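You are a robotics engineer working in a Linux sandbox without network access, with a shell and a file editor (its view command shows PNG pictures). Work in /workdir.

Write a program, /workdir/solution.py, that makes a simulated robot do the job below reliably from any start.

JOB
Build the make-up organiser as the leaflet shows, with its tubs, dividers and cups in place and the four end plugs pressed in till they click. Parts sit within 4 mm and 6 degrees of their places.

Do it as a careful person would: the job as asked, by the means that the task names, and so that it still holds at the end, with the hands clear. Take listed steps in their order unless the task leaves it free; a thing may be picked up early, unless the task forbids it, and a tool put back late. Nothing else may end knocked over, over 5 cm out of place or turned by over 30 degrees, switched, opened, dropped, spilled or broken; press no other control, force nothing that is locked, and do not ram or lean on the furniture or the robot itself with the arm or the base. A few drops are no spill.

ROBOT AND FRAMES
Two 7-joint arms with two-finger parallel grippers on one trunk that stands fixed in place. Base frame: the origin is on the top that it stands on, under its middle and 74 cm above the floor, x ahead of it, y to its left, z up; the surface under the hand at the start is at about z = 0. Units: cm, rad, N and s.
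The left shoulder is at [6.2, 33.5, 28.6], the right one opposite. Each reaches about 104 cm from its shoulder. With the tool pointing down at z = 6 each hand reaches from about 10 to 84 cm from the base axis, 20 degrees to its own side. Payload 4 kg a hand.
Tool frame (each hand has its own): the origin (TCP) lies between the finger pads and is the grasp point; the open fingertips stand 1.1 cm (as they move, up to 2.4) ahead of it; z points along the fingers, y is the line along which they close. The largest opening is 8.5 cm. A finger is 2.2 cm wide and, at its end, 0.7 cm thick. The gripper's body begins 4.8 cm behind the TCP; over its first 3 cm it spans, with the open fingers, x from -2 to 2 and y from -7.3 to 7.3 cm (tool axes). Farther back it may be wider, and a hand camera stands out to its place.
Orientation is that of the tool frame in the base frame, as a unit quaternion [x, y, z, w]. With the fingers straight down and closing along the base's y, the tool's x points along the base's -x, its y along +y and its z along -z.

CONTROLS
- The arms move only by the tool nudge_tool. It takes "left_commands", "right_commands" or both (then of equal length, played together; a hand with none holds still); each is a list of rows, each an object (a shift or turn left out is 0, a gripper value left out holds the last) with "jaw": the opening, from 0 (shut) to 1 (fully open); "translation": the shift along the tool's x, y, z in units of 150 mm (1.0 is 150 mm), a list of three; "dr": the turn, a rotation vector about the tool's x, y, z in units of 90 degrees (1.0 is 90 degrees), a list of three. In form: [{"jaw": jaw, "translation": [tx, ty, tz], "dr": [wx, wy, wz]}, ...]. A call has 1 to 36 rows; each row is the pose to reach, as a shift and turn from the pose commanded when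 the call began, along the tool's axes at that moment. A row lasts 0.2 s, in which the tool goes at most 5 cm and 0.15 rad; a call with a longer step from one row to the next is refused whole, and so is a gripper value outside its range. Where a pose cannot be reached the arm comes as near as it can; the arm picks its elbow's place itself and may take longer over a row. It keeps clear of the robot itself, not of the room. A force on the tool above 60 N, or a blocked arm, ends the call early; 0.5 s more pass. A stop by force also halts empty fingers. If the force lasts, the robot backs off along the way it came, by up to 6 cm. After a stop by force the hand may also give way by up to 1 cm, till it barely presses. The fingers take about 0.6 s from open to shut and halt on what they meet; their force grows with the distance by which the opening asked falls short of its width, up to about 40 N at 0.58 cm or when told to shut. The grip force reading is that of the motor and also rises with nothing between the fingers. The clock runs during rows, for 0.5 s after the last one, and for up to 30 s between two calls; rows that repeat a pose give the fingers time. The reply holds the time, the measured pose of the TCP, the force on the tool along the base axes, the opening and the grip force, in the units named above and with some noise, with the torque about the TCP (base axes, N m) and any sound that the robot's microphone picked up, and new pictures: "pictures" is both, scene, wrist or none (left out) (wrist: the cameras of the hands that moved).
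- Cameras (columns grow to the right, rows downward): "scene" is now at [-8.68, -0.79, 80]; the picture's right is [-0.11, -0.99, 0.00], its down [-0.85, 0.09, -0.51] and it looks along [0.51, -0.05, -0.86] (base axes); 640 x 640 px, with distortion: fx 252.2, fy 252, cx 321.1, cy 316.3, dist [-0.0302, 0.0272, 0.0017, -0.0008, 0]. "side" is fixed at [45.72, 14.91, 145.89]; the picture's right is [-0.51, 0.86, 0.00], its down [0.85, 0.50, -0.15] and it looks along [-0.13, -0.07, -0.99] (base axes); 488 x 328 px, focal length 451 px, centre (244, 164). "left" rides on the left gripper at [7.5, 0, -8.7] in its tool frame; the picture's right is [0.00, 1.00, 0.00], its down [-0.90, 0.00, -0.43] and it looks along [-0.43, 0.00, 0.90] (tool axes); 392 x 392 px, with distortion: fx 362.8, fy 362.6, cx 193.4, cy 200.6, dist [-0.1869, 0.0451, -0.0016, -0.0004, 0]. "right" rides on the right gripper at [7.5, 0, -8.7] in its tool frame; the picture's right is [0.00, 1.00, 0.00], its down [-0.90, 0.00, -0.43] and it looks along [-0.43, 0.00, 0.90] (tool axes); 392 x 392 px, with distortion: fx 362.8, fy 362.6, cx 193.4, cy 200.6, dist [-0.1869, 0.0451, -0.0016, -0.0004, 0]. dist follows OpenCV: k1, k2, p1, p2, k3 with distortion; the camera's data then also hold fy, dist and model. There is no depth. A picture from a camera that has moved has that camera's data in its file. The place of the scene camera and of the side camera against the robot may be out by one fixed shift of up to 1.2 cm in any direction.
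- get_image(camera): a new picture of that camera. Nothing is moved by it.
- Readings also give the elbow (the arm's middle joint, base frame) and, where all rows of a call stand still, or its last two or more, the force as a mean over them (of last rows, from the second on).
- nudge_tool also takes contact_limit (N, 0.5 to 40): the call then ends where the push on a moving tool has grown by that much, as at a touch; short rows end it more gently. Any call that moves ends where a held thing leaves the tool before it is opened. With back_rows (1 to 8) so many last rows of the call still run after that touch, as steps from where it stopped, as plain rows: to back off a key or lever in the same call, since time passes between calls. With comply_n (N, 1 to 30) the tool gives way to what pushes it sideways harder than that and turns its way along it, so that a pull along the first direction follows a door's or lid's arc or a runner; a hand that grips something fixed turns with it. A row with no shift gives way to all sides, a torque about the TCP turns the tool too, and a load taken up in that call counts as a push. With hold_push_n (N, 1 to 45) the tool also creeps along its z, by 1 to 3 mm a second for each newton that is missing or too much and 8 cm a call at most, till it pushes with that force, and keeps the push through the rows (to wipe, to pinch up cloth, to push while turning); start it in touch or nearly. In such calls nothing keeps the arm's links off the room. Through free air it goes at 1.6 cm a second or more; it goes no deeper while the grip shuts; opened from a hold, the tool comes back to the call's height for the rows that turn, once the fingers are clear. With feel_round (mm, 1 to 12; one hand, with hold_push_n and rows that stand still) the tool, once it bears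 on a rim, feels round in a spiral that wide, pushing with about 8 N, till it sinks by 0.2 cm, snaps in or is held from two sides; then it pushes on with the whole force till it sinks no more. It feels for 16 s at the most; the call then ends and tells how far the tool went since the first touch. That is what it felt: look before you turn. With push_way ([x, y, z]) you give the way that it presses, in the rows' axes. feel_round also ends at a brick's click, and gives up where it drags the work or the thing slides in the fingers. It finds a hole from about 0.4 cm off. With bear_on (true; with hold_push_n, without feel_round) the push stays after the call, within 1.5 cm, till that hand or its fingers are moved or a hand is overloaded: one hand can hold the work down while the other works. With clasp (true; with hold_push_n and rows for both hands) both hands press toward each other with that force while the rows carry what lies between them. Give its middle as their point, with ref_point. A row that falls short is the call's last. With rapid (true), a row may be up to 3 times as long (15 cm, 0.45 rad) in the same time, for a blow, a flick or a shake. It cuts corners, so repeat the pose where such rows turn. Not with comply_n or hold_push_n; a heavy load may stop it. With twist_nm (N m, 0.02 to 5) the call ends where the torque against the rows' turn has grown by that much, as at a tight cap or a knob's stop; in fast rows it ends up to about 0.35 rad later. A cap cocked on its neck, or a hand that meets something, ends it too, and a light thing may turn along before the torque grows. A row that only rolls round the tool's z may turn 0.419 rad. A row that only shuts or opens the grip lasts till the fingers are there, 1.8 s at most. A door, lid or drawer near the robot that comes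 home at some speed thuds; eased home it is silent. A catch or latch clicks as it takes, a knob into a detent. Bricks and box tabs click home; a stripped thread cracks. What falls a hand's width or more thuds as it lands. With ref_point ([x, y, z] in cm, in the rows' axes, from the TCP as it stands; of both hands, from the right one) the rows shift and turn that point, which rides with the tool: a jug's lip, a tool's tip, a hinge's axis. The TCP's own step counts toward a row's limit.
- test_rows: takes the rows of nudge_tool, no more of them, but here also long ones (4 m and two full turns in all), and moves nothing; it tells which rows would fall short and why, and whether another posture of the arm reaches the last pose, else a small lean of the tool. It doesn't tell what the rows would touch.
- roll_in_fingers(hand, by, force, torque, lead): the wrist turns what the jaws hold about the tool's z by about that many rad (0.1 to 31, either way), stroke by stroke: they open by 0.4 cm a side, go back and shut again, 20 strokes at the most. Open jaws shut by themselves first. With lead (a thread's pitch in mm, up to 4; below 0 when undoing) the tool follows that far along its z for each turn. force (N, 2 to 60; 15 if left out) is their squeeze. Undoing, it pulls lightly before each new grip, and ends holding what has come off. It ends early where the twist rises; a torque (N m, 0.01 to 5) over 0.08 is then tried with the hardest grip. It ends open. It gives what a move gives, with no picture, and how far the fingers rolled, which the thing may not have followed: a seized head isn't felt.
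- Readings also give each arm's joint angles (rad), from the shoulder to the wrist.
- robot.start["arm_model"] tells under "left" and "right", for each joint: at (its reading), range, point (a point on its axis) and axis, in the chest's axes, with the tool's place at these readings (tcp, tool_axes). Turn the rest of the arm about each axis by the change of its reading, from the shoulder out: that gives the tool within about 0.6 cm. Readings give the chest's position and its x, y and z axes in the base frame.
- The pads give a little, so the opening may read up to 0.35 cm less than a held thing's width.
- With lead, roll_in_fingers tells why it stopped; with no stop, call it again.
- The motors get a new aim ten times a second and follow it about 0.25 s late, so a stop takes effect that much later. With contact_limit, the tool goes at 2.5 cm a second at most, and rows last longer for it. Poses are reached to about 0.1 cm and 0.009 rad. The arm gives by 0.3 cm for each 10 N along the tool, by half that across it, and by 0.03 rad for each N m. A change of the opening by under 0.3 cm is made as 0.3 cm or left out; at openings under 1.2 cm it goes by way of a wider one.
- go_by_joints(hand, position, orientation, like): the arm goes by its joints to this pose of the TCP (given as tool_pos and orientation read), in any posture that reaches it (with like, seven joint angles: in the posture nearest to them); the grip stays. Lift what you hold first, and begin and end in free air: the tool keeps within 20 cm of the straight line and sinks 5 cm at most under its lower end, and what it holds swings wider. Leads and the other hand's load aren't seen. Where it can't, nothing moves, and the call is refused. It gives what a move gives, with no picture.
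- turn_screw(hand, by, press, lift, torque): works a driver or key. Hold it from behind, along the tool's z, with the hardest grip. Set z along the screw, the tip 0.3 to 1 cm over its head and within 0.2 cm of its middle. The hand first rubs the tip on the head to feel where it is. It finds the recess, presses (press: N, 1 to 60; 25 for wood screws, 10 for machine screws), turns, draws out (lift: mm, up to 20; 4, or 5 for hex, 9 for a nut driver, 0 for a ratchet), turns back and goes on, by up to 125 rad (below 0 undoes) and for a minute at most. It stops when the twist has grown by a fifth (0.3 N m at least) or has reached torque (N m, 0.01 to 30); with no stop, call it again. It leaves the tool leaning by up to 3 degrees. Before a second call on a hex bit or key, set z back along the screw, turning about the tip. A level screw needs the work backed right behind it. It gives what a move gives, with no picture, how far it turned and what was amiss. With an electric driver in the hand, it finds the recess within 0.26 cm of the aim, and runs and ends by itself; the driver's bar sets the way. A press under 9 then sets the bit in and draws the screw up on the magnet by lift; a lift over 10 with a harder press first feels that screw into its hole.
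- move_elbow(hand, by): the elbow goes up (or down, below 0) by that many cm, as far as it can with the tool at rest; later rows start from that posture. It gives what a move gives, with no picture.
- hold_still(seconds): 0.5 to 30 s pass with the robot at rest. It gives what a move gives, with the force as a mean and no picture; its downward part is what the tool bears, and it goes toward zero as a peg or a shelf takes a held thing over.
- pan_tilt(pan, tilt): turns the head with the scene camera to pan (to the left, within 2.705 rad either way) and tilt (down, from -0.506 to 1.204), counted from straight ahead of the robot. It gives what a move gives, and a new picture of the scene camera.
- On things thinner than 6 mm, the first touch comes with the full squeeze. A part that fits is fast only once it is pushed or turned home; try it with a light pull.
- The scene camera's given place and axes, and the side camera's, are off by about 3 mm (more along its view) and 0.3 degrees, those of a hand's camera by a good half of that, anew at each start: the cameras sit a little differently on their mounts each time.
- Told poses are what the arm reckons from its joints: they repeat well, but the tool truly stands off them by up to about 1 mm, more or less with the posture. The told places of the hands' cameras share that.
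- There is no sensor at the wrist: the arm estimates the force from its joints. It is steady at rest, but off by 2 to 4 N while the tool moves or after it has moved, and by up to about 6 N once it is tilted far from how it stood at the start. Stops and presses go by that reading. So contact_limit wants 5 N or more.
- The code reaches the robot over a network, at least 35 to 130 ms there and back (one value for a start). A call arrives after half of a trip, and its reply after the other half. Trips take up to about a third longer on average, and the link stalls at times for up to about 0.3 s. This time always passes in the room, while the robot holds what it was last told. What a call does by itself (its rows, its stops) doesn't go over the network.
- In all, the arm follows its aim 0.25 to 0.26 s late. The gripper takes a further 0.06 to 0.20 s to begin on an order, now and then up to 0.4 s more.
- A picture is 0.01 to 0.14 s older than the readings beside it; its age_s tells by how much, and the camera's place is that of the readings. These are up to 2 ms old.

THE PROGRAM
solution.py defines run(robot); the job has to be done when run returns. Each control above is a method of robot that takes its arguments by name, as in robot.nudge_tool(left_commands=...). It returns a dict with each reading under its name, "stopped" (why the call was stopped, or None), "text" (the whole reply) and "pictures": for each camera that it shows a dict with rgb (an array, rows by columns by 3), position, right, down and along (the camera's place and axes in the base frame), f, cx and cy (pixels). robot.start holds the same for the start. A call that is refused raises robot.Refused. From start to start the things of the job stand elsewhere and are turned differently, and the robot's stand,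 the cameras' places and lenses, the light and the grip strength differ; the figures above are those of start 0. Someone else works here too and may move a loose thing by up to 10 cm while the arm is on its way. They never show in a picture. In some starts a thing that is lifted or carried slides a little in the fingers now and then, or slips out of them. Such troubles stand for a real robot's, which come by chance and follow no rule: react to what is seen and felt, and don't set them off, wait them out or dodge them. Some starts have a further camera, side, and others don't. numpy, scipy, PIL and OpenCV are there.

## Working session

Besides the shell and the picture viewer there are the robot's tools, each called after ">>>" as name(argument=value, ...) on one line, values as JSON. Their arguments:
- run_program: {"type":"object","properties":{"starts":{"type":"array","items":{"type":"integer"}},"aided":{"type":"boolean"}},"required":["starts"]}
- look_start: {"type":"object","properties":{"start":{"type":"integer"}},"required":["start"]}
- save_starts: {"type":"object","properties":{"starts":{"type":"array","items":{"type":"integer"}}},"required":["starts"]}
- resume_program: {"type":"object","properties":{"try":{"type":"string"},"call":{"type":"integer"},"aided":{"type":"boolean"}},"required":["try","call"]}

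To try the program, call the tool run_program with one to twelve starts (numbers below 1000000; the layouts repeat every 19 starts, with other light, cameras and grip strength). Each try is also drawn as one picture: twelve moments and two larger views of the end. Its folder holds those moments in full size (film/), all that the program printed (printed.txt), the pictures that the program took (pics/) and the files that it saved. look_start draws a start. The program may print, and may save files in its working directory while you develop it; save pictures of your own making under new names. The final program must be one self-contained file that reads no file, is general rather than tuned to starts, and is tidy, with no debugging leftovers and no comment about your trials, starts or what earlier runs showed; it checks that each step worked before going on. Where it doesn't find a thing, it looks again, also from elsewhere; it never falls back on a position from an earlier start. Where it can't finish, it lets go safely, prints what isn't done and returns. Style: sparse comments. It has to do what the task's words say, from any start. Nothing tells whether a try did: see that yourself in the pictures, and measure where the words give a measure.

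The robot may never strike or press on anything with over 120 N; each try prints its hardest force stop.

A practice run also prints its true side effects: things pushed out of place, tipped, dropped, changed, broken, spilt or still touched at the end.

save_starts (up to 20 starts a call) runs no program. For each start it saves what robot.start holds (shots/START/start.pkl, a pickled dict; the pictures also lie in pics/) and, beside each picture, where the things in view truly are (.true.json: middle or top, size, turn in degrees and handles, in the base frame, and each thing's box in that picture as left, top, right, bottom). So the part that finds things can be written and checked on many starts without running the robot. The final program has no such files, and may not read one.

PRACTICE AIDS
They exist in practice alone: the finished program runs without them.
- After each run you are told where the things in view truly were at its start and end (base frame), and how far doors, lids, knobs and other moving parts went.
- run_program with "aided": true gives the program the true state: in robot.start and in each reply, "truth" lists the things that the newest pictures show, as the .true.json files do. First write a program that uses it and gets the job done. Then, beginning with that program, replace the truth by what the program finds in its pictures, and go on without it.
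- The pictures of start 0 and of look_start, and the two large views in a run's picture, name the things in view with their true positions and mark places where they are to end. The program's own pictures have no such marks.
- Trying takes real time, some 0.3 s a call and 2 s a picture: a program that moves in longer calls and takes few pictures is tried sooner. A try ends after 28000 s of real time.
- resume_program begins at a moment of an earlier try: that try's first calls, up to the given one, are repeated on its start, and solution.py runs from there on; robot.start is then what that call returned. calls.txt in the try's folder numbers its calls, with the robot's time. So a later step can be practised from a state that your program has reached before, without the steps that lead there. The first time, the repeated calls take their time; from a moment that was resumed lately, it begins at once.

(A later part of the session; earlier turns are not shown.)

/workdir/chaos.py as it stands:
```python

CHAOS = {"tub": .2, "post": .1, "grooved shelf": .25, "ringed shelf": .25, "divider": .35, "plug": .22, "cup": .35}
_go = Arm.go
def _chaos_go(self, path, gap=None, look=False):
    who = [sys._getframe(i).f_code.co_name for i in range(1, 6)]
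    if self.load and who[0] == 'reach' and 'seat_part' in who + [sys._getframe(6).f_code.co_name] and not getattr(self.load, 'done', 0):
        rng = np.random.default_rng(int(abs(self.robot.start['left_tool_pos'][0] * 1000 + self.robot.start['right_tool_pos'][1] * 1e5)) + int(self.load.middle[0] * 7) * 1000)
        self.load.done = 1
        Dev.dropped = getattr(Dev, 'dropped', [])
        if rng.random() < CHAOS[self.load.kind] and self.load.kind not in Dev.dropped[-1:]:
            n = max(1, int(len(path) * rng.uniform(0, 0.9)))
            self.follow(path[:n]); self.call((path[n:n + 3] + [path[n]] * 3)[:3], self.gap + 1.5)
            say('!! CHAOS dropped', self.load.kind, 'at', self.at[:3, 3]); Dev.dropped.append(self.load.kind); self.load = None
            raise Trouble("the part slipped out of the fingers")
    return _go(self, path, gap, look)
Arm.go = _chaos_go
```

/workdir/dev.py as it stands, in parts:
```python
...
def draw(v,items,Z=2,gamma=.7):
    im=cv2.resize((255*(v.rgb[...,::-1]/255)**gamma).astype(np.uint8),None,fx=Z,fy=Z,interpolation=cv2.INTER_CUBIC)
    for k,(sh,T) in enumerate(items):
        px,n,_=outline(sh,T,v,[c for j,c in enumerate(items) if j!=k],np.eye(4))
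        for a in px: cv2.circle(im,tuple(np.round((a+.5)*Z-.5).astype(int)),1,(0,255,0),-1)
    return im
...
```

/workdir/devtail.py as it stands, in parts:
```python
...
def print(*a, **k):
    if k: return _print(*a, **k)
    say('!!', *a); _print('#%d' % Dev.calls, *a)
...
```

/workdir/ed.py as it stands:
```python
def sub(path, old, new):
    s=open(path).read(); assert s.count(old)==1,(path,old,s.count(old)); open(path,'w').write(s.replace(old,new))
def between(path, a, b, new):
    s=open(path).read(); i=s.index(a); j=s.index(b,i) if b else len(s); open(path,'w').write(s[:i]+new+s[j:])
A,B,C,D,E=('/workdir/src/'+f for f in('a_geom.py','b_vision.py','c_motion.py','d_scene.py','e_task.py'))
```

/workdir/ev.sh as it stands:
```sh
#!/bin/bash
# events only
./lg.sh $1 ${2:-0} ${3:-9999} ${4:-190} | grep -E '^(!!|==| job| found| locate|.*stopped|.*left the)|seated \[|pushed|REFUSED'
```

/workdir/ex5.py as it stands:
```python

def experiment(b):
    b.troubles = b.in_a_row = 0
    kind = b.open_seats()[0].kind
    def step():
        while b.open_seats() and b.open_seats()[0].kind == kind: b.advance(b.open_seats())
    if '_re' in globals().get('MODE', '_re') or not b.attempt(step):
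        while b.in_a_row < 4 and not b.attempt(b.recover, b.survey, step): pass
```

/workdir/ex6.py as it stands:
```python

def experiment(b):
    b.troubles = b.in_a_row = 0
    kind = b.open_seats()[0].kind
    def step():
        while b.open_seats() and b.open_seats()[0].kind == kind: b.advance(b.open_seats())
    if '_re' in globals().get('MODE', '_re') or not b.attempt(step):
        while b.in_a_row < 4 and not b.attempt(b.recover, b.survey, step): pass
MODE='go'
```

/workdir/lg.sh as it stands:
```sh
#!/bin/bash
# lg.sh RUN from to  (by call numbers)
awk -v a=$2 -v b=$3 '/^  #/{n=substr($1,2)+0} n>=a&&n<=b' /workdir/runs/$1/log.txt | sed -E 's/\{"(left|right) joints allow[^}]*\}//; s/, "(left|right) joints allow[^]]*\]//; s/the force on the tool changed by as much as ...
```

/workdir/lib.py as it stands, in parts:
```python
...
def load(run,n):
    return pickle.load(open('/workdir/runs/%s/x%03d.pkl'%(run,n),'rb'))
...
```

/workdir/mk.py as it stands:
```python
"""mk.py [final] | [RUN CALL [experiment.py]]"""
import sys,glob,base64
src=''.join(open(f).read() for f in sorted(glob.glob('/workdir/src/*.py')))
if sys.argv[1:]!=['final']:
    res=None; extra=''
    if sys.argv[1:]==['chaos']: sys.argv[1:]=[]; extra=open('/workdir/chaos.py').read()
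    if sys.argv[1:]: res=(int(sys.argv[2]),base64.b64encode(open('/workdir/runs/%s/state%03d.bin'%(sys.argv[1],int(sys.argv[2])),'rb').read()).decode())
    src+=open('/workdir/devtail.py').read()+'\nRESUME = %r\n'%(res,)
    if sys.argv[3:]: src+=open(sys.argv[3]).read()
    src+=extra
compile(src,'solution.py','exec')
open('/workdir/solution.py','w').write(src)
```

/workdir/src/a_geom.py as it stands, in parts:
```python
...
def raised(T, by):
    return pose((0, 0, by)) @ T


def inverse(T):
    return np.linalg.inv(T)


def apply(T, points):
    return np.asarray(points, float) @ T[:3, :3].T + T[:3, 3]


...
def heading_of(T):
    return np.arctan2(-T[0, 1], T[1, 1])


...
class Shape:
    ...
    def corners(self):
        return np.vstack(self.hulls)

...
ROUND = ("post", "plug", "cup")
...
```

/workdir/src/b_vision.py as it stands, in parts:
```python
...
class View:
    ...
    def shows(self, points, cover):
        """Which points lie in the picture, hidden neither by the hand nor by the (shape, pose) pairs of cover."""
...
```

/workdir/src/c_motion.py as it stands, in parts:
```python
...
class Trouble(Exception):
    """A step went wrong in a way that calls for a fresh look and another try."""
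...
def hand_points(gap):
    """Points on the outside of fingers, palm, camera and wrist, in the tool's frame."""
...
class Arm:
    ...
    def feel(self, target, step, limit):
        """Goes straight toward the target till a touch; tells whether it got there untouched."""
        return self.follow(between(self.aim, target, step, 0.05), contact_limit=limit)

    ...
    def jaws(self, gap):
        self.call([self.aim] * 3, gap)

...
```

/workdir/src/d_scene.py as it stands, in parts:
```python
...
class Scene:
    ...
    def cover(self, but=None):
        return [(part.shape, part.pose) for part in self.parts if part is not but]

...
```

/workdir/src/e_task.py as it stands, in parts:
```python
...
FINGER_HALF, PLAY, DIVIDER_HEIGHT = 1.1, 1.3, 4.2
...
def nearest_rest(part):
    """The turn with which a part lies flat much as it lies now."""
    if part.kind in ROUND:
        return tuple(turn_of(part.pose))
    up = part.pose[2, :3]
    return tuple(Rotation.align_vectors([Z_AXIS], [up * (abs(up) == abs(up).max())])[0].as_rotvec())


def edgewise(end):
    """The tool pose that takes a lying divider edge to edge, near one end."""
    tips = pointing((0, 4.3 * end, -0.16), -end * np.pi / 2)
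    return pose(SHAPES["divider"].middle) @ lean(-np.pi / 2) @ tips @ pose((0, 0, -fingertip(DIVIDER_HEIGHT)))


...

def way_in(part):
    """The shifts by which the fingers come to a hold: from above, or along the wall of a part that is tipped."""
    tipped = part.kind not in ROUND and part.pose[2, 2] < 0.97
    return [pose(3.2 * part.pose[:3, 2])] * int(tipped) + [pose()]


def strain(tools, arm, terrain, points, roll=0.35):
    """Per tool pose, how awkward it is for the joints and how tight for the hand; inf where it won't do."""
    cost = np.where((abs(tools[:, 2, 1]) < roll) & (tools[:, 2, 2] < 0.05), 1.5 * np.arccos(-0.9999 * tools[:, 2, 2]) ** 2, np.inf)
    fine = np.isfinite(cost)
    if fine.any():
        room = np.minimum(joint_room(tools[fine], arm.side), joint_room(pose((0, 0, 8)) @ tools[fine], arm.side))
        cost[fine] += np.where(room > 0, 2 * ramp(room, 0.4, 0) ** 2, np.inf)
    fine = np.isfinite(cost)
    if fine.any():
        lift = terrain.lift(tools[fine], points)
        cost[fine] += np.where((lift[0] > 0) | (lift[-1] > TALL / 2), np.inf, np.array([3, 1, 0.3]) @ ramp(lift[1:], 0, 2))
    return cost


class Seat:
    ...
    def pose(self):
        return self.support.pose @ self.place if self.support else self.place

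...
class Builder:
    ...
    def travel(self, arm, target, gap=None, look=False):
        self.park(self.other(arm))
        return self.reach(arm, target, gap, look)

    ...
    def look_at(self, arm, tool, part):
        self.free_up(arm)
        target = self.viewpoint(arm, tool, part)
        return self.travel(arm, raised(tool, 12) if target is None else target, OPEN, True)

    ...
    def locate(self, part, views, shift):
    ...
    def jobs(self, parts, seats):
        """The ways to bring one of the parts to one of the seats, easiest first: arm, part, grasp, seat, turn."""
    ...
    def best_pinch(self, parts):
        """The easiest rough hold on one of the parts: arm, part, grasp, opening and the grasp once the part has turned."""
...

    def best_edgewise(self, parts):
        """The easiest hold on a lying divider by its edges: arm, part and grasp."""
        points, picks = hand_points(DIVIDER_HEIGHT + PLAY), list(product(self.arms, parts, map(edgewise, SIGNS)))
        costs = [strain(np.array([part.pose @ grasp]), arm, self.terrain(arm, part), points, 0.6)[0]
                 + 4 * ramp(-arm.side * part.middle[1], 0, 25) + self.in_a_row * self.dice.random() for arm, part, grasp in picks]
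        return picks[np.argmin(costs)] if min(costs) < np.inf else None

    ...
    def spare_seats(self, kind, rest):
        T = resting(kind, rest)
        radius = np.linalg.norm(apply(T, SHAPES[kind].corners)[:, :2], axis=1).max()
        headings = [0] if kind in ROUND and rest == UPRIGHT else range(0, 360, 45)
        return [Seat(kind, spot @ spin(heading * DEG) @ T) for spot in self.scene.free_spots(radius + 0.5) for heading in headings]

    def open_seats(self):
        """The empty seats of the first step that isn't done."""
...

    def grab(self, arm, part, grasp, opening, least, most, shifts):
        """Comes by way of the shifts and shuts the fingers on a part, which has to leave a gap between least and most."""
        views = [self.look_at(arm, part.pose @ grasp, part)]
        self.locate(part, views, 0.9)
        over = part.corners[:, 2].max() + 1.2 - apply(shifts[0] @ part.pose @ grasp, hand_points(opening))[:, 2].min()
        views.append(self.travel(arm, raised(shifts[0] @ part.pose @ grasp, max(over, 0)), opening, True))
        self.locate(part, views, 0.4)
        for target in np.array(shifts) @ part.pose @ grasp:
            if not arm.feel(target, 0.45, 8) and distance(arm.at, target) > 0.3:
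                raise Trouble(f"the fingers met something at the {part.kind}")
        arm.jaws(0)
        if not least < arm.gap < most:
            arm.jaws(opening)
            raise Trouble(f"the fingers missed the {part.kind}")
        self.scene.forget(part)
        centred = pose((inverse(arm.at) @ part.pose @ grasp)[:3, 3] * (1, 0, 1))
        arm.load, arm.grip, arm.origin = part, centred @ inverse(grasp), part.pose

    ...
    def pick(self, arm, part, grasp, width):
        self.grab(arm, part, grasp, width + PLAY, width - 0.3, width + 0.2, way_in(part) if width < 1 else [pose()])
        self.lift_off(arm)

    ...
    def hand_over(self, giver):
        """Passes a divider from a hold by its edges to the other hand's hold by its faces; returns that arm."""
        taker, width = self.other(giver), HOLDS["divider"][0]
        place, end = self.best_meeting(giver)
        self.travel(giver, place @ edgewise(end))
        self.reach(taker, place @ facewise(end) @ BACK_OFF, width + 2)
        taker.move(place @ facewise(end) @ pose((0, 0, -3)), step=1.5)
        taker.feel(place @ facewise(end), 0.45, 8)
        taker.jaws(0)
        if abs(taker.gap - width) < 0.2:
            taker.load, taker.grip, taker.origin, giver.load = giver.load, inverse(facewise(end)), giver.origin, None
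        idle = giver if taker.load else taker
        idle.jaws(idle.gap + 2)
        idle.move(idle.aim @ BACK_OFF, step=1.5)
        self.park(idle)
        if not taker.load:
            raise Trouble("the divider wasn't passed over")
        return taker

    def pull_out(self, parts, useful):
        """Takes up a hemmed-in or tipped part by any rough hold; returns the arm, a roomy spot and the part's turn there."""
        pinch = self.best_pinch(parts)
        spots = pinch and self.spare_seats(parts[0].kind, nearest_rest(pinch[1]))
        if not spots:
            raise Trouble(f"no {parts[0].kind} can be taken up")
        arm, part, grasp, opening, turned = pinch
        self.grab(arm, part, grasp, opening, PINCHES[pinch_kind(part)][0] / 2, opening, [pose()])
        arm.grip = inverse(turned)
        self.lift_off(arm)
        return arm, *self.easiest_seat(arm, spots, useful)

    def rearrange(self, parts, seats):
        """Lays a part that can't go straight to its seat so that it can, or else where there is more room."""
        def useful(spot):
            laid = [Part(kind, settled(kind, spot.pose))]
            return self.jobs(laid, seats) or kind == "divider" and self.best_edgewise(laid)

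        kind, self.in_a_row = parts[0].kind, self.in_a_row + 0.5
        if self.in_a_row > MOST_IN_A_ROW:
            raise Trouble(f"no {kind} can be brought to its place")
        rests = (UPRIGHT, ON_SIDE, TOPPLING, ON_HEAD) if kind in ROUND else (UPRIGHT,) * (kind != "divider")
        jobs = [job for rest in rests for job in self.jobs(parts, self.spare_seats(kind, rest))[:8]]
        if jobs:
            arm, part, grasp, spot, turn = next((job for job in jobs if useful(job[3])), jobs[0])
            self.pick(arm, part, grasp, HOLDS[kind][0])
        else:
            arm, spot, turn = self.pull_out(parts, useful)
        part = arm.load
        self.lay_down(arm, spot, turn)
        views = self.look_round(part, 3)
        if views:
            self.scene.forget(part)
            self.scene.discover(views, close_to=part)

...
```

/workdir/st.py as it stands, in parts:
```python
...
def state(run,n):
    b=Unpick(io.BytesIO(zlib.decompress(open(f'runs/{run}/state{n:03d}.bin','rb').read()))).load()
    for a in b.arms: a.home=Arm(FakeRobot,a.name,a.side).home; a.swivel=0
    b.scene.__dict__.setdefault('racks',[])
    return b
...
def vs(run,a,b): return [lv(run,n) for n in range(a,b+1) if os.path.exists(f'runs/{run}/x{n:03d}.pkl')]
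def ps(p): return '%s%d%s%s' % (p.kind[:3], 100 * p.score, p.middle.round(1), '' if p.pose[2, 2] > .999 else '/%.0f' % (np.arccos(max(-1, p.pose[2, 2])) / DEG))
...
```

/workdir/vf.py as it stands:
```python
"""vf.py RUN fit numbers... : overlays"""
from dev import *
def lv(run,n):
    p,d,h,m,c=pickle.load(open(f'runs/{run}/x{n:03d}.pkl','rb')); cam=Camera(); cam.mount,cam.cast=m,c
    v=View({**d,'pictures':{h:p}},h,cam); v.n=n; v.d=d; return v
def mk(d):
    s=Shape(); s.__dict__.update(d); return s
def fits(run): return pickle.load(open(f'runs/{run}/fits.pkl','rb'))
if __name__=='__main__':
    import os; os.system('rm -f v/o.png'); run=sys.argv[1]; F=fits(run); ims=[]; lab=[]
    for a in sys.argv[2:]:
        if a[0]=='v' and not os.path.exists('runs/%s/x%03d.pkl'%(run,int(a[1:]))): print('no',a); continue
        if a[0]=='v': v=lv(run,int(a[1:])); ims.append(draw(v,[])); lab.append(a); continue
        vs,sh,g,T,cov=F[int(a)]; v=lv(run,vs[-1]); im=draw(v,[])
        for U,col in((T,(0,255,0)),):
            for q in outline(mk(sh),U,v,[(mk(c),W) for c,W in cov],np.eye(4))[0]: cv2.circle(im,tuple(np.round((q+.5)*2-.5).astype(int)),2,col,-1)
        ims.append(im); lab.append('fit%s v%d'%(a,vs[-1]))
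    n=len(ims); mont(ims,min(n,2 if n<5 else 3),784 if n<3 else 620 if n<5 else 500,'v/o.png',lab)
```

View /workdir/v/o.png

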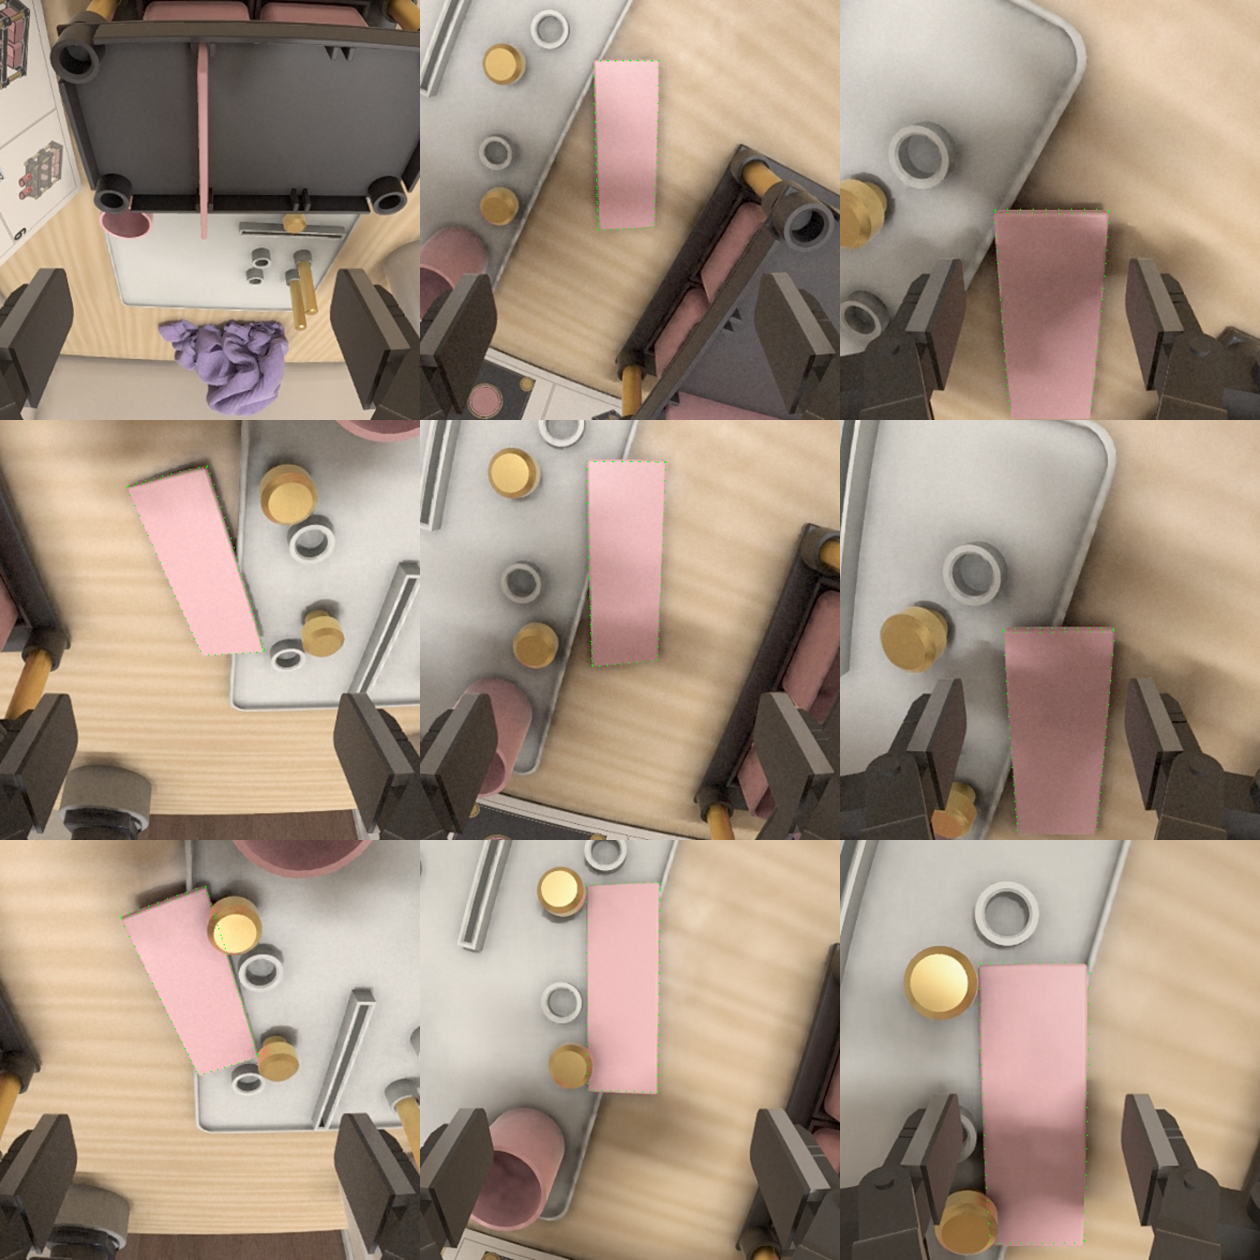

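```bash
cd /workdir && python - <<'E'
from ed import *
between(E,'    def grab(self','        arm.jaws(0)\n        if not least','''    def grab(self, arm, part, grasp, opening, least, most, shifts):
        """Comes by way of the shifts and shuts the fingers on a part, which has to leave a gap between least and most."""
        views = [self.look_at(arm, part.pose @ grasp, part)]
        self.locate(part, views, 0.9)
        entry = shifts[0] @ part.pose @ grasp
        over = part.corners[:, 2].max() + 1.2 - apply(entry, hand_points(opening))[:, 2].min()
        views.append(self.travel(arm, raised(entry, max(over, 0)), opening, True))
        self.locate(part, views, 0.4)
        untouched = all(arm.feel(shift @ part.pose @ grasp, 0.45, 8) for shift in shifts)
        if not untouched and (arm.at - part.pose @ grasp)[2, 3] > 0.3:
            raise Trouble(f"the fingers met something at the {part.kind}")
''')
between(E,'def way_in(','def strain(','''def way_in(part, rough=False):
    """The shifts by which the fingers come to a hold: from above, or along the wall of a part that is tipped.

    At the thin edges of a lying divider they feel on for the floor."""
    if rough:
        return [pose((0, 0, -0.45 * (part.kind == "divider")))]
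    tipped = part.kind not in ROUND and part.pose[2, 2] < 0.97
    return [pose(3.2 * part.pose[:3, 2])] * int(tipped) + [pose()]


''')
sub(E,'way_in(part) if width < 1 else [pose()])','way_in(part, width == DIVIDER_HEIGHT))')
sub(E,'/ 2, opening, [pose()])','/ 2, opening, way_in(part, True))')
sub(E,'self.travel(giver, place @ edgewise(end))','self.travel(giver, place @ inverse(giver.grip) if end else None)')
E
sed -n '/def best_meeting/,/return choices/p;/def hand_over/,/return taker/p' src/e_task.py
```

```text
    def best_meeting(self, giver):
        """Where both hands reach a divider that leans toward the taker, and the end that the giver holds there."""
        choices = [(pose((x, y, z), (0, 0, (swing - 90 * giver.side) * DEG)) @ lean(np.pi / 4), end)
                   for x, y, z, swing, end in product((26, 34, 42), (-14, 0, 14), (8, 14, 20, 26), (-30, 0, 30), SIGNS)]
        cost = np.array([0.1 * T[2, 3] for T, _ in choices])
        for arm, hold in ((giver, edgewise), (self.other(giver), facewise)):
            tools = np.array([T @ hold(end) for T, end in choices])
            room = np.minimum(joint_room(tools, arm.side), joint_room(tools @ BACK_OFF, arm.side))
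            cost += 5 * ramp(room, 0.5, 0) ** 2 + 100 * (self.terrain(arm).lift(tools, hand_points(OPEN))[-1] > 0)
        return choices[cost.argmin()]
    def hand_over(self, giver):
        """Passes a divider from a hold by its edges to the other hand's hold by its faces; returns that arm."""
        taker, width = self.other(giver), HOLDS["divider"][0]
        place, end = self.best_meeting(giver)
        self.travel(giver, place @ inverse(giver.grip) if end else None)
        self.reach(taker, place @ facewise(end) @ BACK_OFF, width + 2)
        taker.move(place @ facewise(end) @ pose((0, 0, -3)), step=1.5)
        taker.feel(place @ facewise(end), 0.45, 8)
        taker.jaws(0)
        if abs(taker.gap - width) < 0.2:
            taker.load, taker.grip, taker.origin, giver.load = giver.load, inverse(facewise(end)), giver.origin, None
        idle = giver if taker.load else taker
        idle.jaws(idle.gap + 2)
        idle.move(idle.aim @ BACK_OFF, step=1.5)
        self.park(idle)
        if not taker.load:
            raise Trouble("the divider wasn't passed over")
        return taker
```

```bash
cd /workdir && python - <<'E'
from ed import *
sub(E,'''        self.travel(giver, place @ inverse(giver.grip) if end else None)
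''','''        deeper = apply(inverse(edgewise(end)) - giver.grip, giver.load.shape.middle)[2]
        self.travel(giver, place @ edgewise(end) @ pose((0, 0, deeper)))
''')
E
python mk.py 024_start22 204 ex6.py
```

```text
(no output)
```

>>> resume_program(try="024_start22", call=204, aided=true)

```text
start 22: the program ran to its end; ended at 835 s after 30 calls; force stops 0; side effects: none; picture: runs/025_start22/film.png
truly, at the start (base frame, cm): rack base middle [34.4, 4.9, 1.3], turned 4.0 degrees; grooved shelf middle [40.7, 36.5, 2.2], turned -90.0 degrees; ringed shelf middle [45.9, -33.7, 2.0], turned -3.0 degrees; rack post middle [23.2, 32.3, 4.8], turned -90.0 degrees; rack post middle [23.2, 37.1, 4.8], turned -90.0 degrees; rack post middle [28.8, 32.3, 4.8], turned -90.0 degrees; rack post middle [28.8, 37.1, 4.8], turned -90.0 degrees; little tub middle [26.0, 43.7, 2.5], turned -90.0 degrees; brush cup middle [44.3, 19.5, 3.5], turned 77.0 degrees; shelf divider middle [26.0, 26.5, 2.6], turned -90.0 degrees; rack post middle [21.7, -29.0, 4.8], turned -90.0 degrees; rack post middle [21.7, -33.8, 4.8], turned -90.0 degrees; rack post middle [27.3, -28.9, 4.8], turned -90.0 degrees; rack post middle [27.3, -33.7, 4.8], turned -90.0 degrees; little tub middle [24.5, -40.4, 2.5], turned -90.0 degrees; brush cup middle [41.9, -16.9, 3.5], turned -90.0 degrees
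truly, at the end (base frame, cm): rack base middle [34.4, 5.1, 1.3], turned 4.0 degrees; grooved shelf middle [34.4, 5.0, 9.6], turned -176.0 degrees; ringed shelf middle [45.9, -33.7, 2.0], turned -3.0 degrees; rack post middle [23.2, 32.3, 4.8], turned -90.0 degrees; rack post middle [23.2, 37.1, 4.8], turned -90.0 degrees; little tub middle [38.4, 5.4, 2.8], turned -176.0 degrees; brush cup middle [44.3, 19.5, 3.5], turned 77.0 degrees; shelf divider middle [37.8, 5.3, 11.8], turned -176.0 degrees; rack post middle [21.7, -29.0, 4.8], turned -90.0 degrees; rack post middle [21.7, -33.8, 4.8], turned -90.0 degrees; rack post middle [24.3, 9.7, 5.1], turned -136.0 degrees; rack post middle [25.0, -0.9, 5.1], turned -135.0 degrees; little tub middle [30.3, 4.9, 2.8], turned 4.0 degrees; brush cup middle [41.9, -16.8, 3.5], turned -90.0 degrees; shelf divider middle [31.1, 4.7, 11.8], turned 4.0 degrees; end plug middle [26.7, 23.5, 1.8], turned 93.0 degrees
#234 calls 234 real 92 s
```

```bash
cd /workdir && ./lg.sh 025_start22 210 240 150 | head -50
```

```text
 #210 764/14s r n12 at [24.27 -10.62 5.11] F [2. 1. 3.] gap 5.52 q3 -.5 
 locate [.04 -.02 -.01] [27.07 -7.08 .53] .8
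 #211 766/16s r n8 {lim8} at [24.32 -10.72 2.71] F [1. -. 4.] gap 5.56 q3 -.5 
 #212 768/18s r n3 at [24.47 -10.88 2.96] F [3. -4. 13.] gap 4.20 q3 -.4 
 #213 769/21s r n4 at [24.35 -10.64 4.79] F [-. 2. -.] gap 4.20 q3 -.5 
 #214 774/27s r n18 at [31.6 -2.55 16.71] F [-. 1. 1.] gap 4.20 q3 -.4 
 #215 777/30s r n13 at [39.08 5.94 19.6 ] F [. 2. -.] gap 4.20 q3 -.2 
 #216 781/35s r n18 at [46.29 14.08 22.9 ] F [-3. -1. .] gap 4.20 q3 -.1 
 #217 786/39s l n19 at [43.3 36.38 32.21] F [. 1. .] gap 2.39 q3 .3 
 #218 789/42s l n13 at [41.81 30.17 32.41] F [. 1. -2.] gap 2.39 q3 .5 
 #219 792/45s l n13 at [40.78 26.39 32.39] F [-1. . -1.] gap 2.39 q3 .7 
 #220 795/47s l n9 at [40.77 19.38 25.36] F [-1. 1. 1.] gap 2.39 q3 .6 
 #221 797/49s l n9 {lim8} at [40.79 17.25 23.25] F [-1. . .] gap 2.39 q3 .6 
 #222 799/51s l n3 at [40.86 17.26 23.27] F [-1. . .] gap .40 q3 .6 
 #223 800/52s r n3 at [46.27 14.07 22.9 ] F [-2. -1. 1.] gap 6.19 q3 -.1 
 #224 803/55s r n12 at [46.34 4.86 32.07] F [-3. -. -.] gap 6.19 q3 -.1 
 #225 807/59s r n18 at [44.91 -42.97 31.98] F [1. 2. 2.] gap 6.19 q3 .2 
 #226 812/64s l n19 at [38.42 13.72 20.33] F [1. . -2.] gap .40 q3 .4 
 #227 815/68s l n13 at [35.66 9.95 20.78] F [1. . -2.] gap .40 q3 .1 
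 #228 818/72s l n13 at [32.95 6.24 20.83] F [-. . -1.] gap .40 q3 -.2 
 #229 822/77s l n19 at [31.17 3.6 17.07] F [-. -1. .] gap .40 q3 -.4 
 fit0 check_grip v[229] d [.09 .03 -. ] r [-.1 1. . ] s .75 at [31.07 4.65 12.45]
 grip [.75 .66 .63 .56 .53] [-.02 -.15 -.02]
 fit1 measure_stack v[229] d [.02 .02 -. ] r [-. -. -.] s .81 at [34.47 5.07 7.9 ]
 #230 828/84s l n22 {lim10} at [31.24 3.66 14.22] F [-1. . 10.] gap .40 q3 -.4 
 #231 829/86s l n5 {'hold_push_n': 10} at [31.2 3.65 14.22] F [-. . 10.] gap .40 q3 -.4 
 pushed [.02 -.06 -.08]
 #232 831/89s l n3 at [31.19 3.67 14.22] F [. -1. .] gap 1.68 q3 -.4 
 #233 832/90s l n4 at [31.15 3.67 17.28] F [-1. . -2.] gap 1.68 q3 -.4 
 #234 834/92s l n8 at [31.06 6.01 24.59] F [1. -1. -1.] gap 8.53 q3 -.4 
 fit2 measure_stack v[234] d [-.02 -.01 . ] r [-. . .] s .79 at [34.44 5.06 7.9 ]
 fit3 measure_seated v[234] d [.05 -.15 .07] r [-. .4 . ] s .89 at [31.09 4.68 9.77]
 seated [.04 -.15 .07] .89
!! calls 234 real 92 s
```

```bash
cd /workdir && python mk.py 019_start21 150 ex5.py
```

```text
(no output)
```

>>> resume_program(try="019_start21", call=150, aided=true)

```text
start 21: the program ran to its end; ended at 731 s after 43 calls; force stops 0; side effects: none; picture: runs/026_start21/film.png
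truly, at the start (base frame, cm): rack base middle [29.7, 9.1, 1.3], turned 32.0 degrees; grooved shelf middle [42.3, 55.1, 2.0], turned 171.0 degrees; ringed shelf middle [44.0, -29.3, 2.0], turned 41.0 degrees; rack post middle [20.0, 42.6, 4.8], turned -91.0 degrees; rack post middle [20.0, 47.4, 4.8], turned -91.0 degrees; rack post middle [25.6, 42.6, 4.8], turned -91.0 degrees; rack post middle [25.6, 47.4, 4.8], turned -91.0 degrees; little tub middle [22.9, 54.0, 2.5], turned -91.0 degrees; brush cup middle [41.8, 30.2, 3.5], turned 120.0 degrees; shelf divider middle [22.7, 36.8, 2.6], turned -91.0 degrees; rack post middle [18.9, -21.0, 4.8], turned -91.0 degrees; rack post middle [18.8, -25.8, 4.8], turned -91.0 degrees; rack post middle [24.5, -21.1, 4.8], turned -91.0 degrees; rack post middle [24.4, -25.9, 4.8], turned -91.0 degrees; little tub middle [21.5, -32.5, 2.5], turned -91.0 degrees; brush cup middle [40.7, -12.0, 3.5], turned 77.0 degrees
truly, at the end (base frame, cm): rack base middle [29.7, 9.1, 1.3], turned 32.0 degrees; grooved shelf middle [29.7, 9.1, 9.6], turned 32.0 degrees; ringed shelf middle [44.0, -29.3, 2.0], turned 41.0 degrees; rack post middle [20.0, 42.6, 4.8], turned -91.0 degrees; rack post middle [20.0, 47.4, 4.8], turned -91.0 degrees; rack post middle [24.2, -0.6, 5.1], turned 155.0 degrees; rack post middle [25.6, 47.4, 4.8], turned -91.0 degrees; little tub middle [26.2, 7.0, 2.8], turned -148.0 degrees; brush cup middle [41.8, 30.2, 3.5], turned 120.0 degrees; shelf divider middle [22.7, 36.8, 2.6], turned -91.0 degrees; rack post middle [40.8, 9.9, 5.1], turned 140.0 degrees; rack post middle [18.8, -25.8, 4.8], turned -91.0 degrees; rack post middle [18.5, 8.4, 5.1], turned -135.0 degrees; little tub middle [33.0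, 11.4, 2.8], turned -148.0 degrees; brush cup middle [40.7, -12.0, 3.5], turned 77.0 degrees; shelf divider middle [21.8, -15.3, 2.6], turned -91.0 degrees
#193 calls 193 real 135 s
```

```bash
cd /workdir && ./ev.sh 026_start21; python mk.py 019_start20 340 ex6.py
```

```text
== recover after call 150
 found v154-168 on None: DOUBT MISSING ['grooved shelf']
 found v172-180 on base: gro62[29.9 11. 10.2]/4 DOUBT MISSING []
== grooved shelf after call 180
 job left gro62[29.9 11. 10.2]/4 tilt -4 in part 0 open 1.6 pick
 locate [.01 -.08 -.03] [29.85 10.82 8.44] .73
 locate [.02 .01 -.01] [29.86 10.82 8.44] .73
 pushed [.05 -.07 -.06]
 seated [.03 . -.11] .76
!! calls 193 real 135 s
```

>>> resume_program(try="019_start20", call=340, aided=true)

```text
start 20: the program ran to its end; ended at 1493 s after 76 calls; force stops 0; side effects: none; picture: runs/027_start20/film.png
truly, at the start (base frame, cm): rack base middle [40.4, 9.2, 1.3], turned -84.0 degrees; grooved shelf middle [40.7, 46.5, 2.2], turned -90.0 degrees; ringed shelf middle [40.7, -25.5, 2.2], turned -90.0 degrees; rack post middle [23.2, 42.3, 4.8], turned -90.0 degrees; rack post middle [23.2, 47.1, 4.8], turned -90.0 degrees; rack post middle [28.8, 42.3, 4.8], turned -90.0 degrees; rack post middle [28.8, 47.1, 4.8], turned -90.0 degrees; little tub middle [26.0, 53.7, 2.5], turned -90.0 degrees; brush cup middle [45.2, 29.4, 3.5], turned 176.0 degrees; shelf divider middle [26.0, 36.5, 2.6], turned -90.0 degrees; rack post middle [23.2, -21.3, 4.8], turned -90.0 degrees; rack post middle [23.2, -26.1, 4.8], turned -90.0 degrees; rack post middle [28.8, -21.3, 4.8], turned -90.0 degrees; rack post middle [28.8, -26.1, 4.8], turned -90.0 degrees; little tub middle [26.0, -32.7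, 2.5], turned -90.0 degrees; brush cup middle [43.5, -9.3, 3.5], turned -90.0 degrees
truly, at the end (base frame, cm): rack base middle [40.1, 9.2, 1.3], turned -84.0 degrees; grooved shelf middle [40.1, 9.2, 9.6], turned -84.0 degrees; ringed shelf middle [40.2, 9.2, 18.5], turned 96.0 degrees; rack post middle [35.9, -1.1, 13.9], turned 124.0 degrees; rack post middle [44.4, 19.5, 13.9], turned -67.0 degrees; rack post middle [33.9, 18.4, 5.1], turned 169.0 degrees; rack post middle [33.9, 18.4, 13.9], turned 171.0 degrees; little tub middle [40.5, 5.1, 2.8], turned 96.0 degrees; brush cup middle [45.2, 29.4, 3.5], turned 177.0 degrees; shelf divider middle [40.6, 5.8, 11.8], turned 96.0 degrees; rack post middle [35.9, -1.1, 5.1], turned -139.0 degrees; rack post middle [46.5, 0.0, 13.9], turned -6.0 degrees; rack post middle [44.4, 19.5, 5.1], turned 7.0 degrees; rack post middle [46.4, 0.0, 5.1], turned -9.0 degrees; little tub middle [39.6, 13.2, 2.8], turned 96.0 degrees; brush cup middle [43.5, -9.3, 3.5], turned -90.0 degrees
#379 Trouble: no plug can be taken up.
#398 Trouble: no plug can be taken up.
#416 Trouble: no plug can be taken up.
#416 calls 416 real 211 s
```

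```bash
cd /workdir && ./ev.sh 027_start20 | cut -c1-150; grep -B1 -A1 move_ runs/027_start20/log.txt | cut -c1-120; python mk.py 019_start25 380 ex5.py
```

```text
== plug after call 340
 job right plu85[22.5 -.1 1.2]/180 tilt 45 in part -135 open 3.8 pick
 locate [-.05 .01 -.02] [22.41 -.12 2.48] .81
 locate [.01 -.01 .01] [22.42 -.13 2.5 ] .77
 found v357-366 on None: plu71[54.3 -19.4 1.2]/90 DOUBT MISSING []
== plug after call 366
 job right plu71[54.3 -19.4 1.2]/90 tilt 0 in part 90 open 3.8 pick
 locate [.07 -. -. ] [54.38 -20.64 1.24] .6
 locate [-.07 .01 .02] [54.31 -20.63 1.26] .67
 pushed [-. .12 .43]
 seated [-.01 -.01 .48] .78
== plug after call 379
!! Trouble: no plug can be taken up.
== recover after call 379
 found v383-398 on None: DOUBT MISSING []
== plug after call 398
!! Trouble: no plug can be taken up.
== recover after call 398
 found v402-416 on None: DOUBT MISSING []
== plug after call 416
!! Trouble: no plug can be taken up.
!! calls 416 real 211 s
  #348 1282/31s nudge r n20  at [ 47.57 -16.03  10.52] F [-1.  2.  0.] gap 2.48 q3 -0.8 
  #349 1284/33s move_ r n0 {'by': 20} at [ 47.43 -16.06  10.47] F [-0.  1.  1.] gap 2.48 q3 -0.4 
  #350 1287/36s nudge r n11  at [ 54.13 -20.78   3.77] F [-2.  1. -1.] gap 2.48 q3 -0.5 
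--
  #353 1292/41s nudge r n4  at [ 54.15 -20.8    6.19] F [-1.  2. -1.] gap 3.76 q3 -0.5 
  #354 1294/42s move_ r n0 {'by': 20} at [ 54.17 -20.77   6.18] F [-1.  0. -0.] gap 3.76 q3 -0.1 
  #355 1299/46s nudge r n22  at [ 54.2  -20.4   12.12] F [0. 1. 1.] gap 8.53 q3 0.5 
```

>>> resume_program(try="019_start25", call=380, aided=true)

```text
start 25: the program ran to its end; ended at 1499 s after 64 calls; force stops 0; side effects: none; picture: runs/028_start25/film.png
truly, at the start (base frame, cm): rack base middle [33.6, 5.8, 1.3], turned -89.0 degrees; grooved shelf middle [40.9, 44.1, 2.0], turned 118.0 degrees; ringed shelf middle [35.0, -35.7, 2.0], turned -93.0 degrees; rack post middle [17.4, 37.1, 4.8], turned -92.0 degrees; rack post middle [17.6, 41.9, 4.8], turned -92.0 degrees; rack post middle [23.0, 36.9, 4.8], turned -92.0 degrees; rack post middle [23.2, 41.7, 4.8], turned -92.0 degrees; little tub middle [20.7, 48.4, 2.5], turned -92.0 degrees; brush cup middle [37.2, 24.3, 3.5], turned -92.0 degrees; shelf divider middle [20.0, 31.2, 2.6], turned -92.0 degrees; rack post middle [18.2, -26.3, 4.8], turned -90.0 degrees; rack post middle [18.2, -31.1, 4.8], turned -90.0 degrees; rack post middle [23.8, -26.3, 4.8], turned -90.0 degrees; rack post middle [23.8, -31.1, 4.8], turned -90.0 degrees; little tub middle [21.0, -37.7, 2.5], turned -90.0 degrees; brush cup middle [38.5, -14.3, 3.5], turned -90.0 degrees
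truly, at the end (base frame, cm): rack base middle [33.6, 5.7, 1.3], turned -88.0 degrees; grooved shelf middle [33.6, 5.7, 9.6], turned 92.0 degrees; ringed shelf middle [33.6, 5.7, 18.5], turned 92.0 degrees; rack post middle [28.6, -4.3, 13.9], turned -59.0 degrees; rack post middle [38.6, 15.6, 13.9], turned 98.0 degrees; rack post middle [28.0, 15.3, 13.9], turned 154.0 degrees; rack post middle [38.6, 15.6, 5.1], turned 105.0 degrees; little tub middle [33.6, 9.7, 2.8], turned 92.0 degrees; brush cup middle [42.5, 12.3, 3.0], turned 44.0 degrees; shelf divider middle [33.5, 9.1, 11.8], turned -88.0 degrees; rack post middle [39.1, -4.0, 5.1], turned -42.0 degrees; rack post middle [39.2, -3.9, 13.9], turned 18.0 degrees; rack post middle [28.0, 15.3, 5.1], turned -138.0 degrees; rack post middle [28.6, -4.3, 5.1], turned -143.0 degrees; little tub middle [33.6, 1.6, 2.8], turned -88.0 degrees; brush cup middle [33.5, 9.9, 21.6], turned -108.0 degrees
#406 Trouble: no cup can be taken up.
#424 Trouble: no cup can be taken up.
#444 Trouble: no cup can be taken up.
#444 calls 444 real 161 s
```

```bash
cd /workdir && ./ev.sh 028_start25
```

```text
== recover after call 380
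 found v383-398 on None: DOUBT cup80[42.4 12.1 3. ]/180 cup64[42.4 12.1 3. ]/179 cup56[42.4 12.1 3. ] cup46[41.9 12.4 2.5]/90 MISSING ['cup']
 found v402-406 on None: cup69[42.5 12.3 3. ]/180 DOUBT MISSING []
== cup after call 406
!! Trouble: no cup can be taken up.
== recover after call 406
 found v410-424 on None: DOUBT MISSING []
== cup after call 424
!! Trouble: no cup can be taken up.
== recover after call 424
 found v429-444 on None: DOUBT MISSING []
== cup after call 444
!! Trouble: no cup can be taken up.
!! calls 444 real 161 s
```

```bash
cd /workdir && cat > t9.py <<'E'
from st import *
ims=[]
for run,n in(('027_start20',379),('028_start25',406)):
    b=state(run,n); sc=b.scene; print(*map(ps,sc.loose),'leaflet',sc.leaflet[:2,3],heading_of(sc.leaflet),sc.left,sc.right,sc.far, 'base',ps(sc.built[0]))
    V=vs(run,n-20,n+20); p=sc.loose[0] if 'cup' in run or n==406 else [p for p in sc.loose if p.kind=='plug'][0]
    ims+=[cv2.resize(draw(v,[(p.shape,p.pose)]),(420,420),interpolation=cv2.INTER_AREA) for v in sorted(V,key=lambda v:-v.shows(p.corners,sc.cover(p)).mean())[:3]]
cv2.imwrite('v/o.png',np.vstack([np.hstack(ims[:3]),np.hstack(ims[3:])]))
E
python t9.py
```

```text
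cup75[45.2 29.5  3.6] cup73[43.6 -9.3  3.5] plu45[43.4 24.1  1.2]/90 leaflet [50.  10.8] -0.0 68 -55 67.00000000000006 base bas60[40.2  9.3  1.3]
cup69[42.5 12.3  3. ]/180 leaflet [45.   5.2] -0.0 68 -55 62.00000000000004 base bas64[33.6  5.5  1.3]
```

View /workdir/v/o.png

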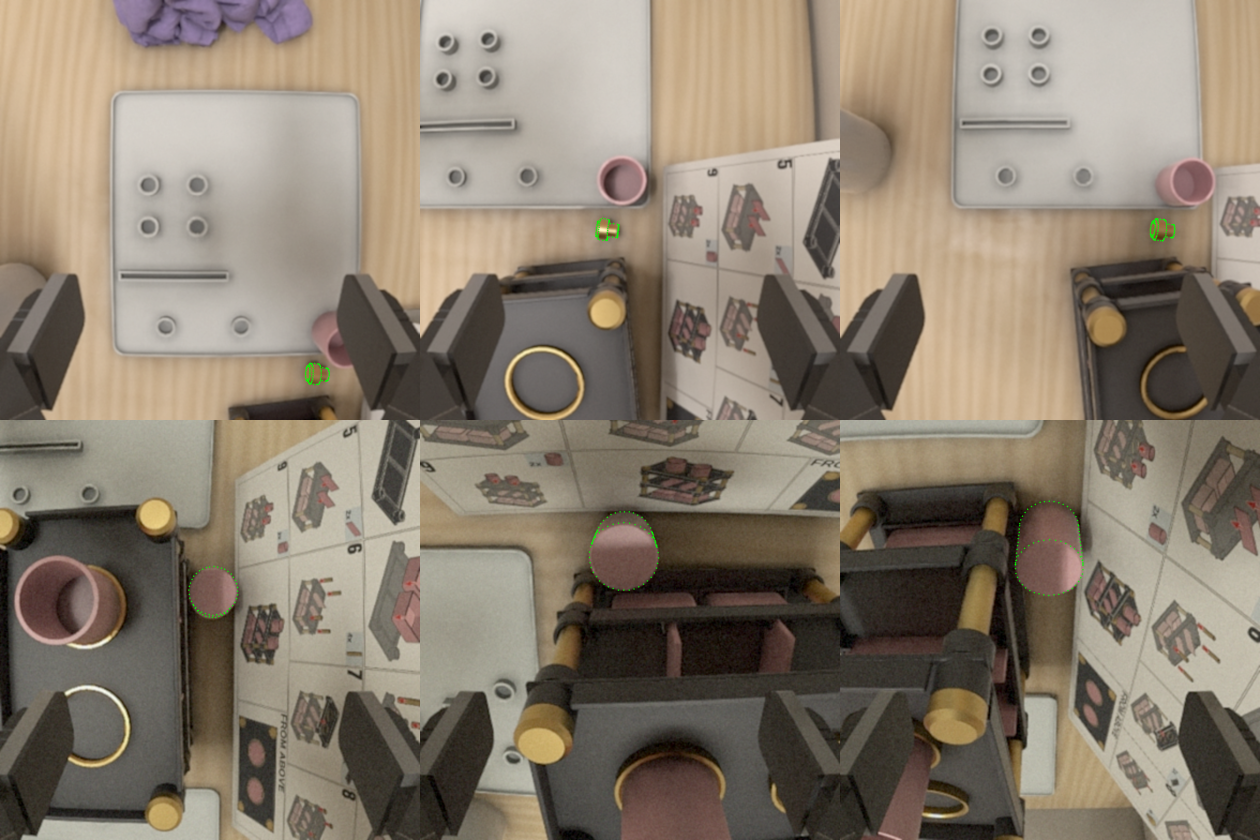

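```bash
cd /workdir && cat mc.py; cat > t9.py <<'E'
from st import *
for run,n,k in(('027_start20',379,'plug'),('019_start26',149,'divider')):
    if not os.path.exists(f'runs/{run}/state{n}.bin'): print(glob.glob(f'runs/{run}/state1[3-9]*')); continue
    b=state(run,n); sc=b.scene; P=[p for p in sc.loose if p.kind==k and p.pose[2,2]<.9]; print(ps(P[0]))
    near=sorted([o for o in sc.loose if o is not P[0]],key=lambda o:np.linalg.norm(o.middle-P[0].middle))[:3]
    for S in [[o] for o in near]+[near[:2]]:
        for o in S: sc.loose.remove(o)
        t=time.time(); print([ps(o) for o in S],b.best_pinch(P) is not None,len(b.jobs(P,b.open_seats())),round(time.time()-t,1)); sc.loose+=S
E
python t9.py
```

```text
from st import *
import time
def first(run,kind):
    return int(re.findall(r'== %s after call (\d+)'%kind,open(f'runs/{run}/log.txt').read())[-4 if kind=='post' else 0])
def cases(s,kind,N,seed=0):
    run='015_start%d'%s; b=state(run,first(run,kind)); b.in_a_row=0; sc=b.scene; rng=np.random.default_rng(s+seed)
    P=[q for q in sc.loose if q.kind==kind]; G=sc.ground.copy()
    k=0
    while k<N:
        src=P[rng.integers(len(P))]; a=rng.uniform(0,2*np.pi)
        if rng.random()<.5: xy=src.middle[:2]+rng.uniform(5,10)*np.array([np.cos(a),np.sin(a)])
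        else: xy=src.middle[:2]+rng.uniform(0,.8)**2*(sc.built[0].middle[:2]-src.middle[:2])+rng.normal(0,2,2)
        rest=RESTS[kind][rng.integers(len(RESTS[kind]))][0]
        T=sc.grounded(kind,pose((*xy,0),(0,0,rng.uniform(0,2*np.pi)))@resting(kind,rest)); p=Part(kind,settled(kind,T))
        loose=list(sc.loose); sc.ground=G.copy(); sc.forget(src)
        m=sc.plan.stamp(p.corners)>0
        busy=np.max([sc.plan.stamp(q.corners) for q in sc.parts],0)|(sc.ground>1)|(sc.behind_leaflet()>0)
        if not busy[m].any() and np.hypot(xy[0]-6,abs(xy[1])-33)>8 and xy[0]>6:
            sc.loose.append(p); k+=1; yield b,p
        sc.loose=loose
if __name__=='__main__':
    kind=sys.argv[1]; N=int(sys.argv[2]); bad=n=tight=0
    for s in map(int,sys.argv[3:]):
        for b,p in cases(s,kind,N):
            pts=hand_points(HOLDS[kind][0]+PLAY); n+=1
            flat=kind=='divider' and p.pose[2,2]<.5
            if not any(np.isfinite(strain(np.array([p.pose@edgewise(e) for e in SIGNS]),a,b.terrain(a,p),hand_points(DIVIDER_HEIGHT+PLAY))).any() if flat else b.best_picks(a,[p],pts) for a in b.arms):
                tight+=1; r=b.best_pinch([p])
                if r:
                    if os.environ.get('V'): print('   ok',s,ps(p)[6:],r[0].name,'tilt',tl(p.pose@r[2]),'open %.1f'%r[3])
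                    continue
                bad+=1; base=b.scene.built[0]; l=apply(inverse(base.pose),p.middle); gap=np.hypot(max(abs(l[0])-11,0),max(abs(l[1])-6.5,0))
                print(s,ps(p)[6:],'stack %.1f'%gap,'shoulder %.0f'%np.hypot(p.middle[0]-6,abs(p.middle[1])-33),flush=True)
    print(kind,'tight',tight,'bad',bad,'of',n)
plu45[43.4 24.1  1.2]/90
['cup75[45.2 29.5  3.6]'] True 0 0.6
['cup73[43.6 -9.3  3.5]'] False 0 0.6
['cup75[45.2 29.5  3.6]', 'cup73[43.6 -9.3  3.5]'] True 0 0.6
div67[32.  33.3  0.7]/90
['plu79[30.  29.9  1.8]'] True 0 0.6
['plu79[35.7 28.   1.9]'] True 0 0.6
['pos67[28.3 47.1  4.7]'] False 0 0.6
['plu79[30.  29.9  1.8]', 'plu79[35.7 28.   1.9]'] True 0 0.5
```

```bash
cd /workdir && python - <<'E'
from ed import *
sub(E,'''    def best_edgewise(self''','''    def in_the_way(self, parts):
        """A small loose part without which one of these could be taken up."""
        loose = self.scene.loose
        for other in [other for other in loose if other.kind in ROUND and other not in parts]:
            if any(np.linalg.norm(other.middle - part.middle) < 14 for part in parts):
                loose.remove(other)
                freed = self.best_pinch(parts)
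                loose.append(other)
                if freed:
                    return other
        return None

    def best_edgewise(self''')
between(E,'    def pull_out(','        arm, part, grasp, opening, turned = pinch','''    def pull_out(self, pinch, useful):
        """Takes up a hemmed-in or tipped part by a rough hold; returns the arm, a roomy spot and the part's turn there."""
''')
sub(E,'''        arm, part, grasp, opening, turned = pinch
''','''        arm, part, grasp, opening, turned = pinch
        spots = self.spare_seats(part.kind, nearest_rest(part))
        if not spots:
            raise Trouble(f"there is no room to lay the {part.kind} down")
''')
sub(E,'''        else:
            arm, spot, turn = self.pull_out(parts, useful)
''','''        elif pinch := self.best_pinch(parts):
            arm, spot, turn = self.pull_out(pinch, useful)
        elif other := self.in_the_way(parts):
            return self.rearrange([other], [])
        else:
            raise Trouble(f"no {kind} can be taken up")
''')
E
python mk.py 027_start20 379 ex6.py
```

```text
(no output)
```

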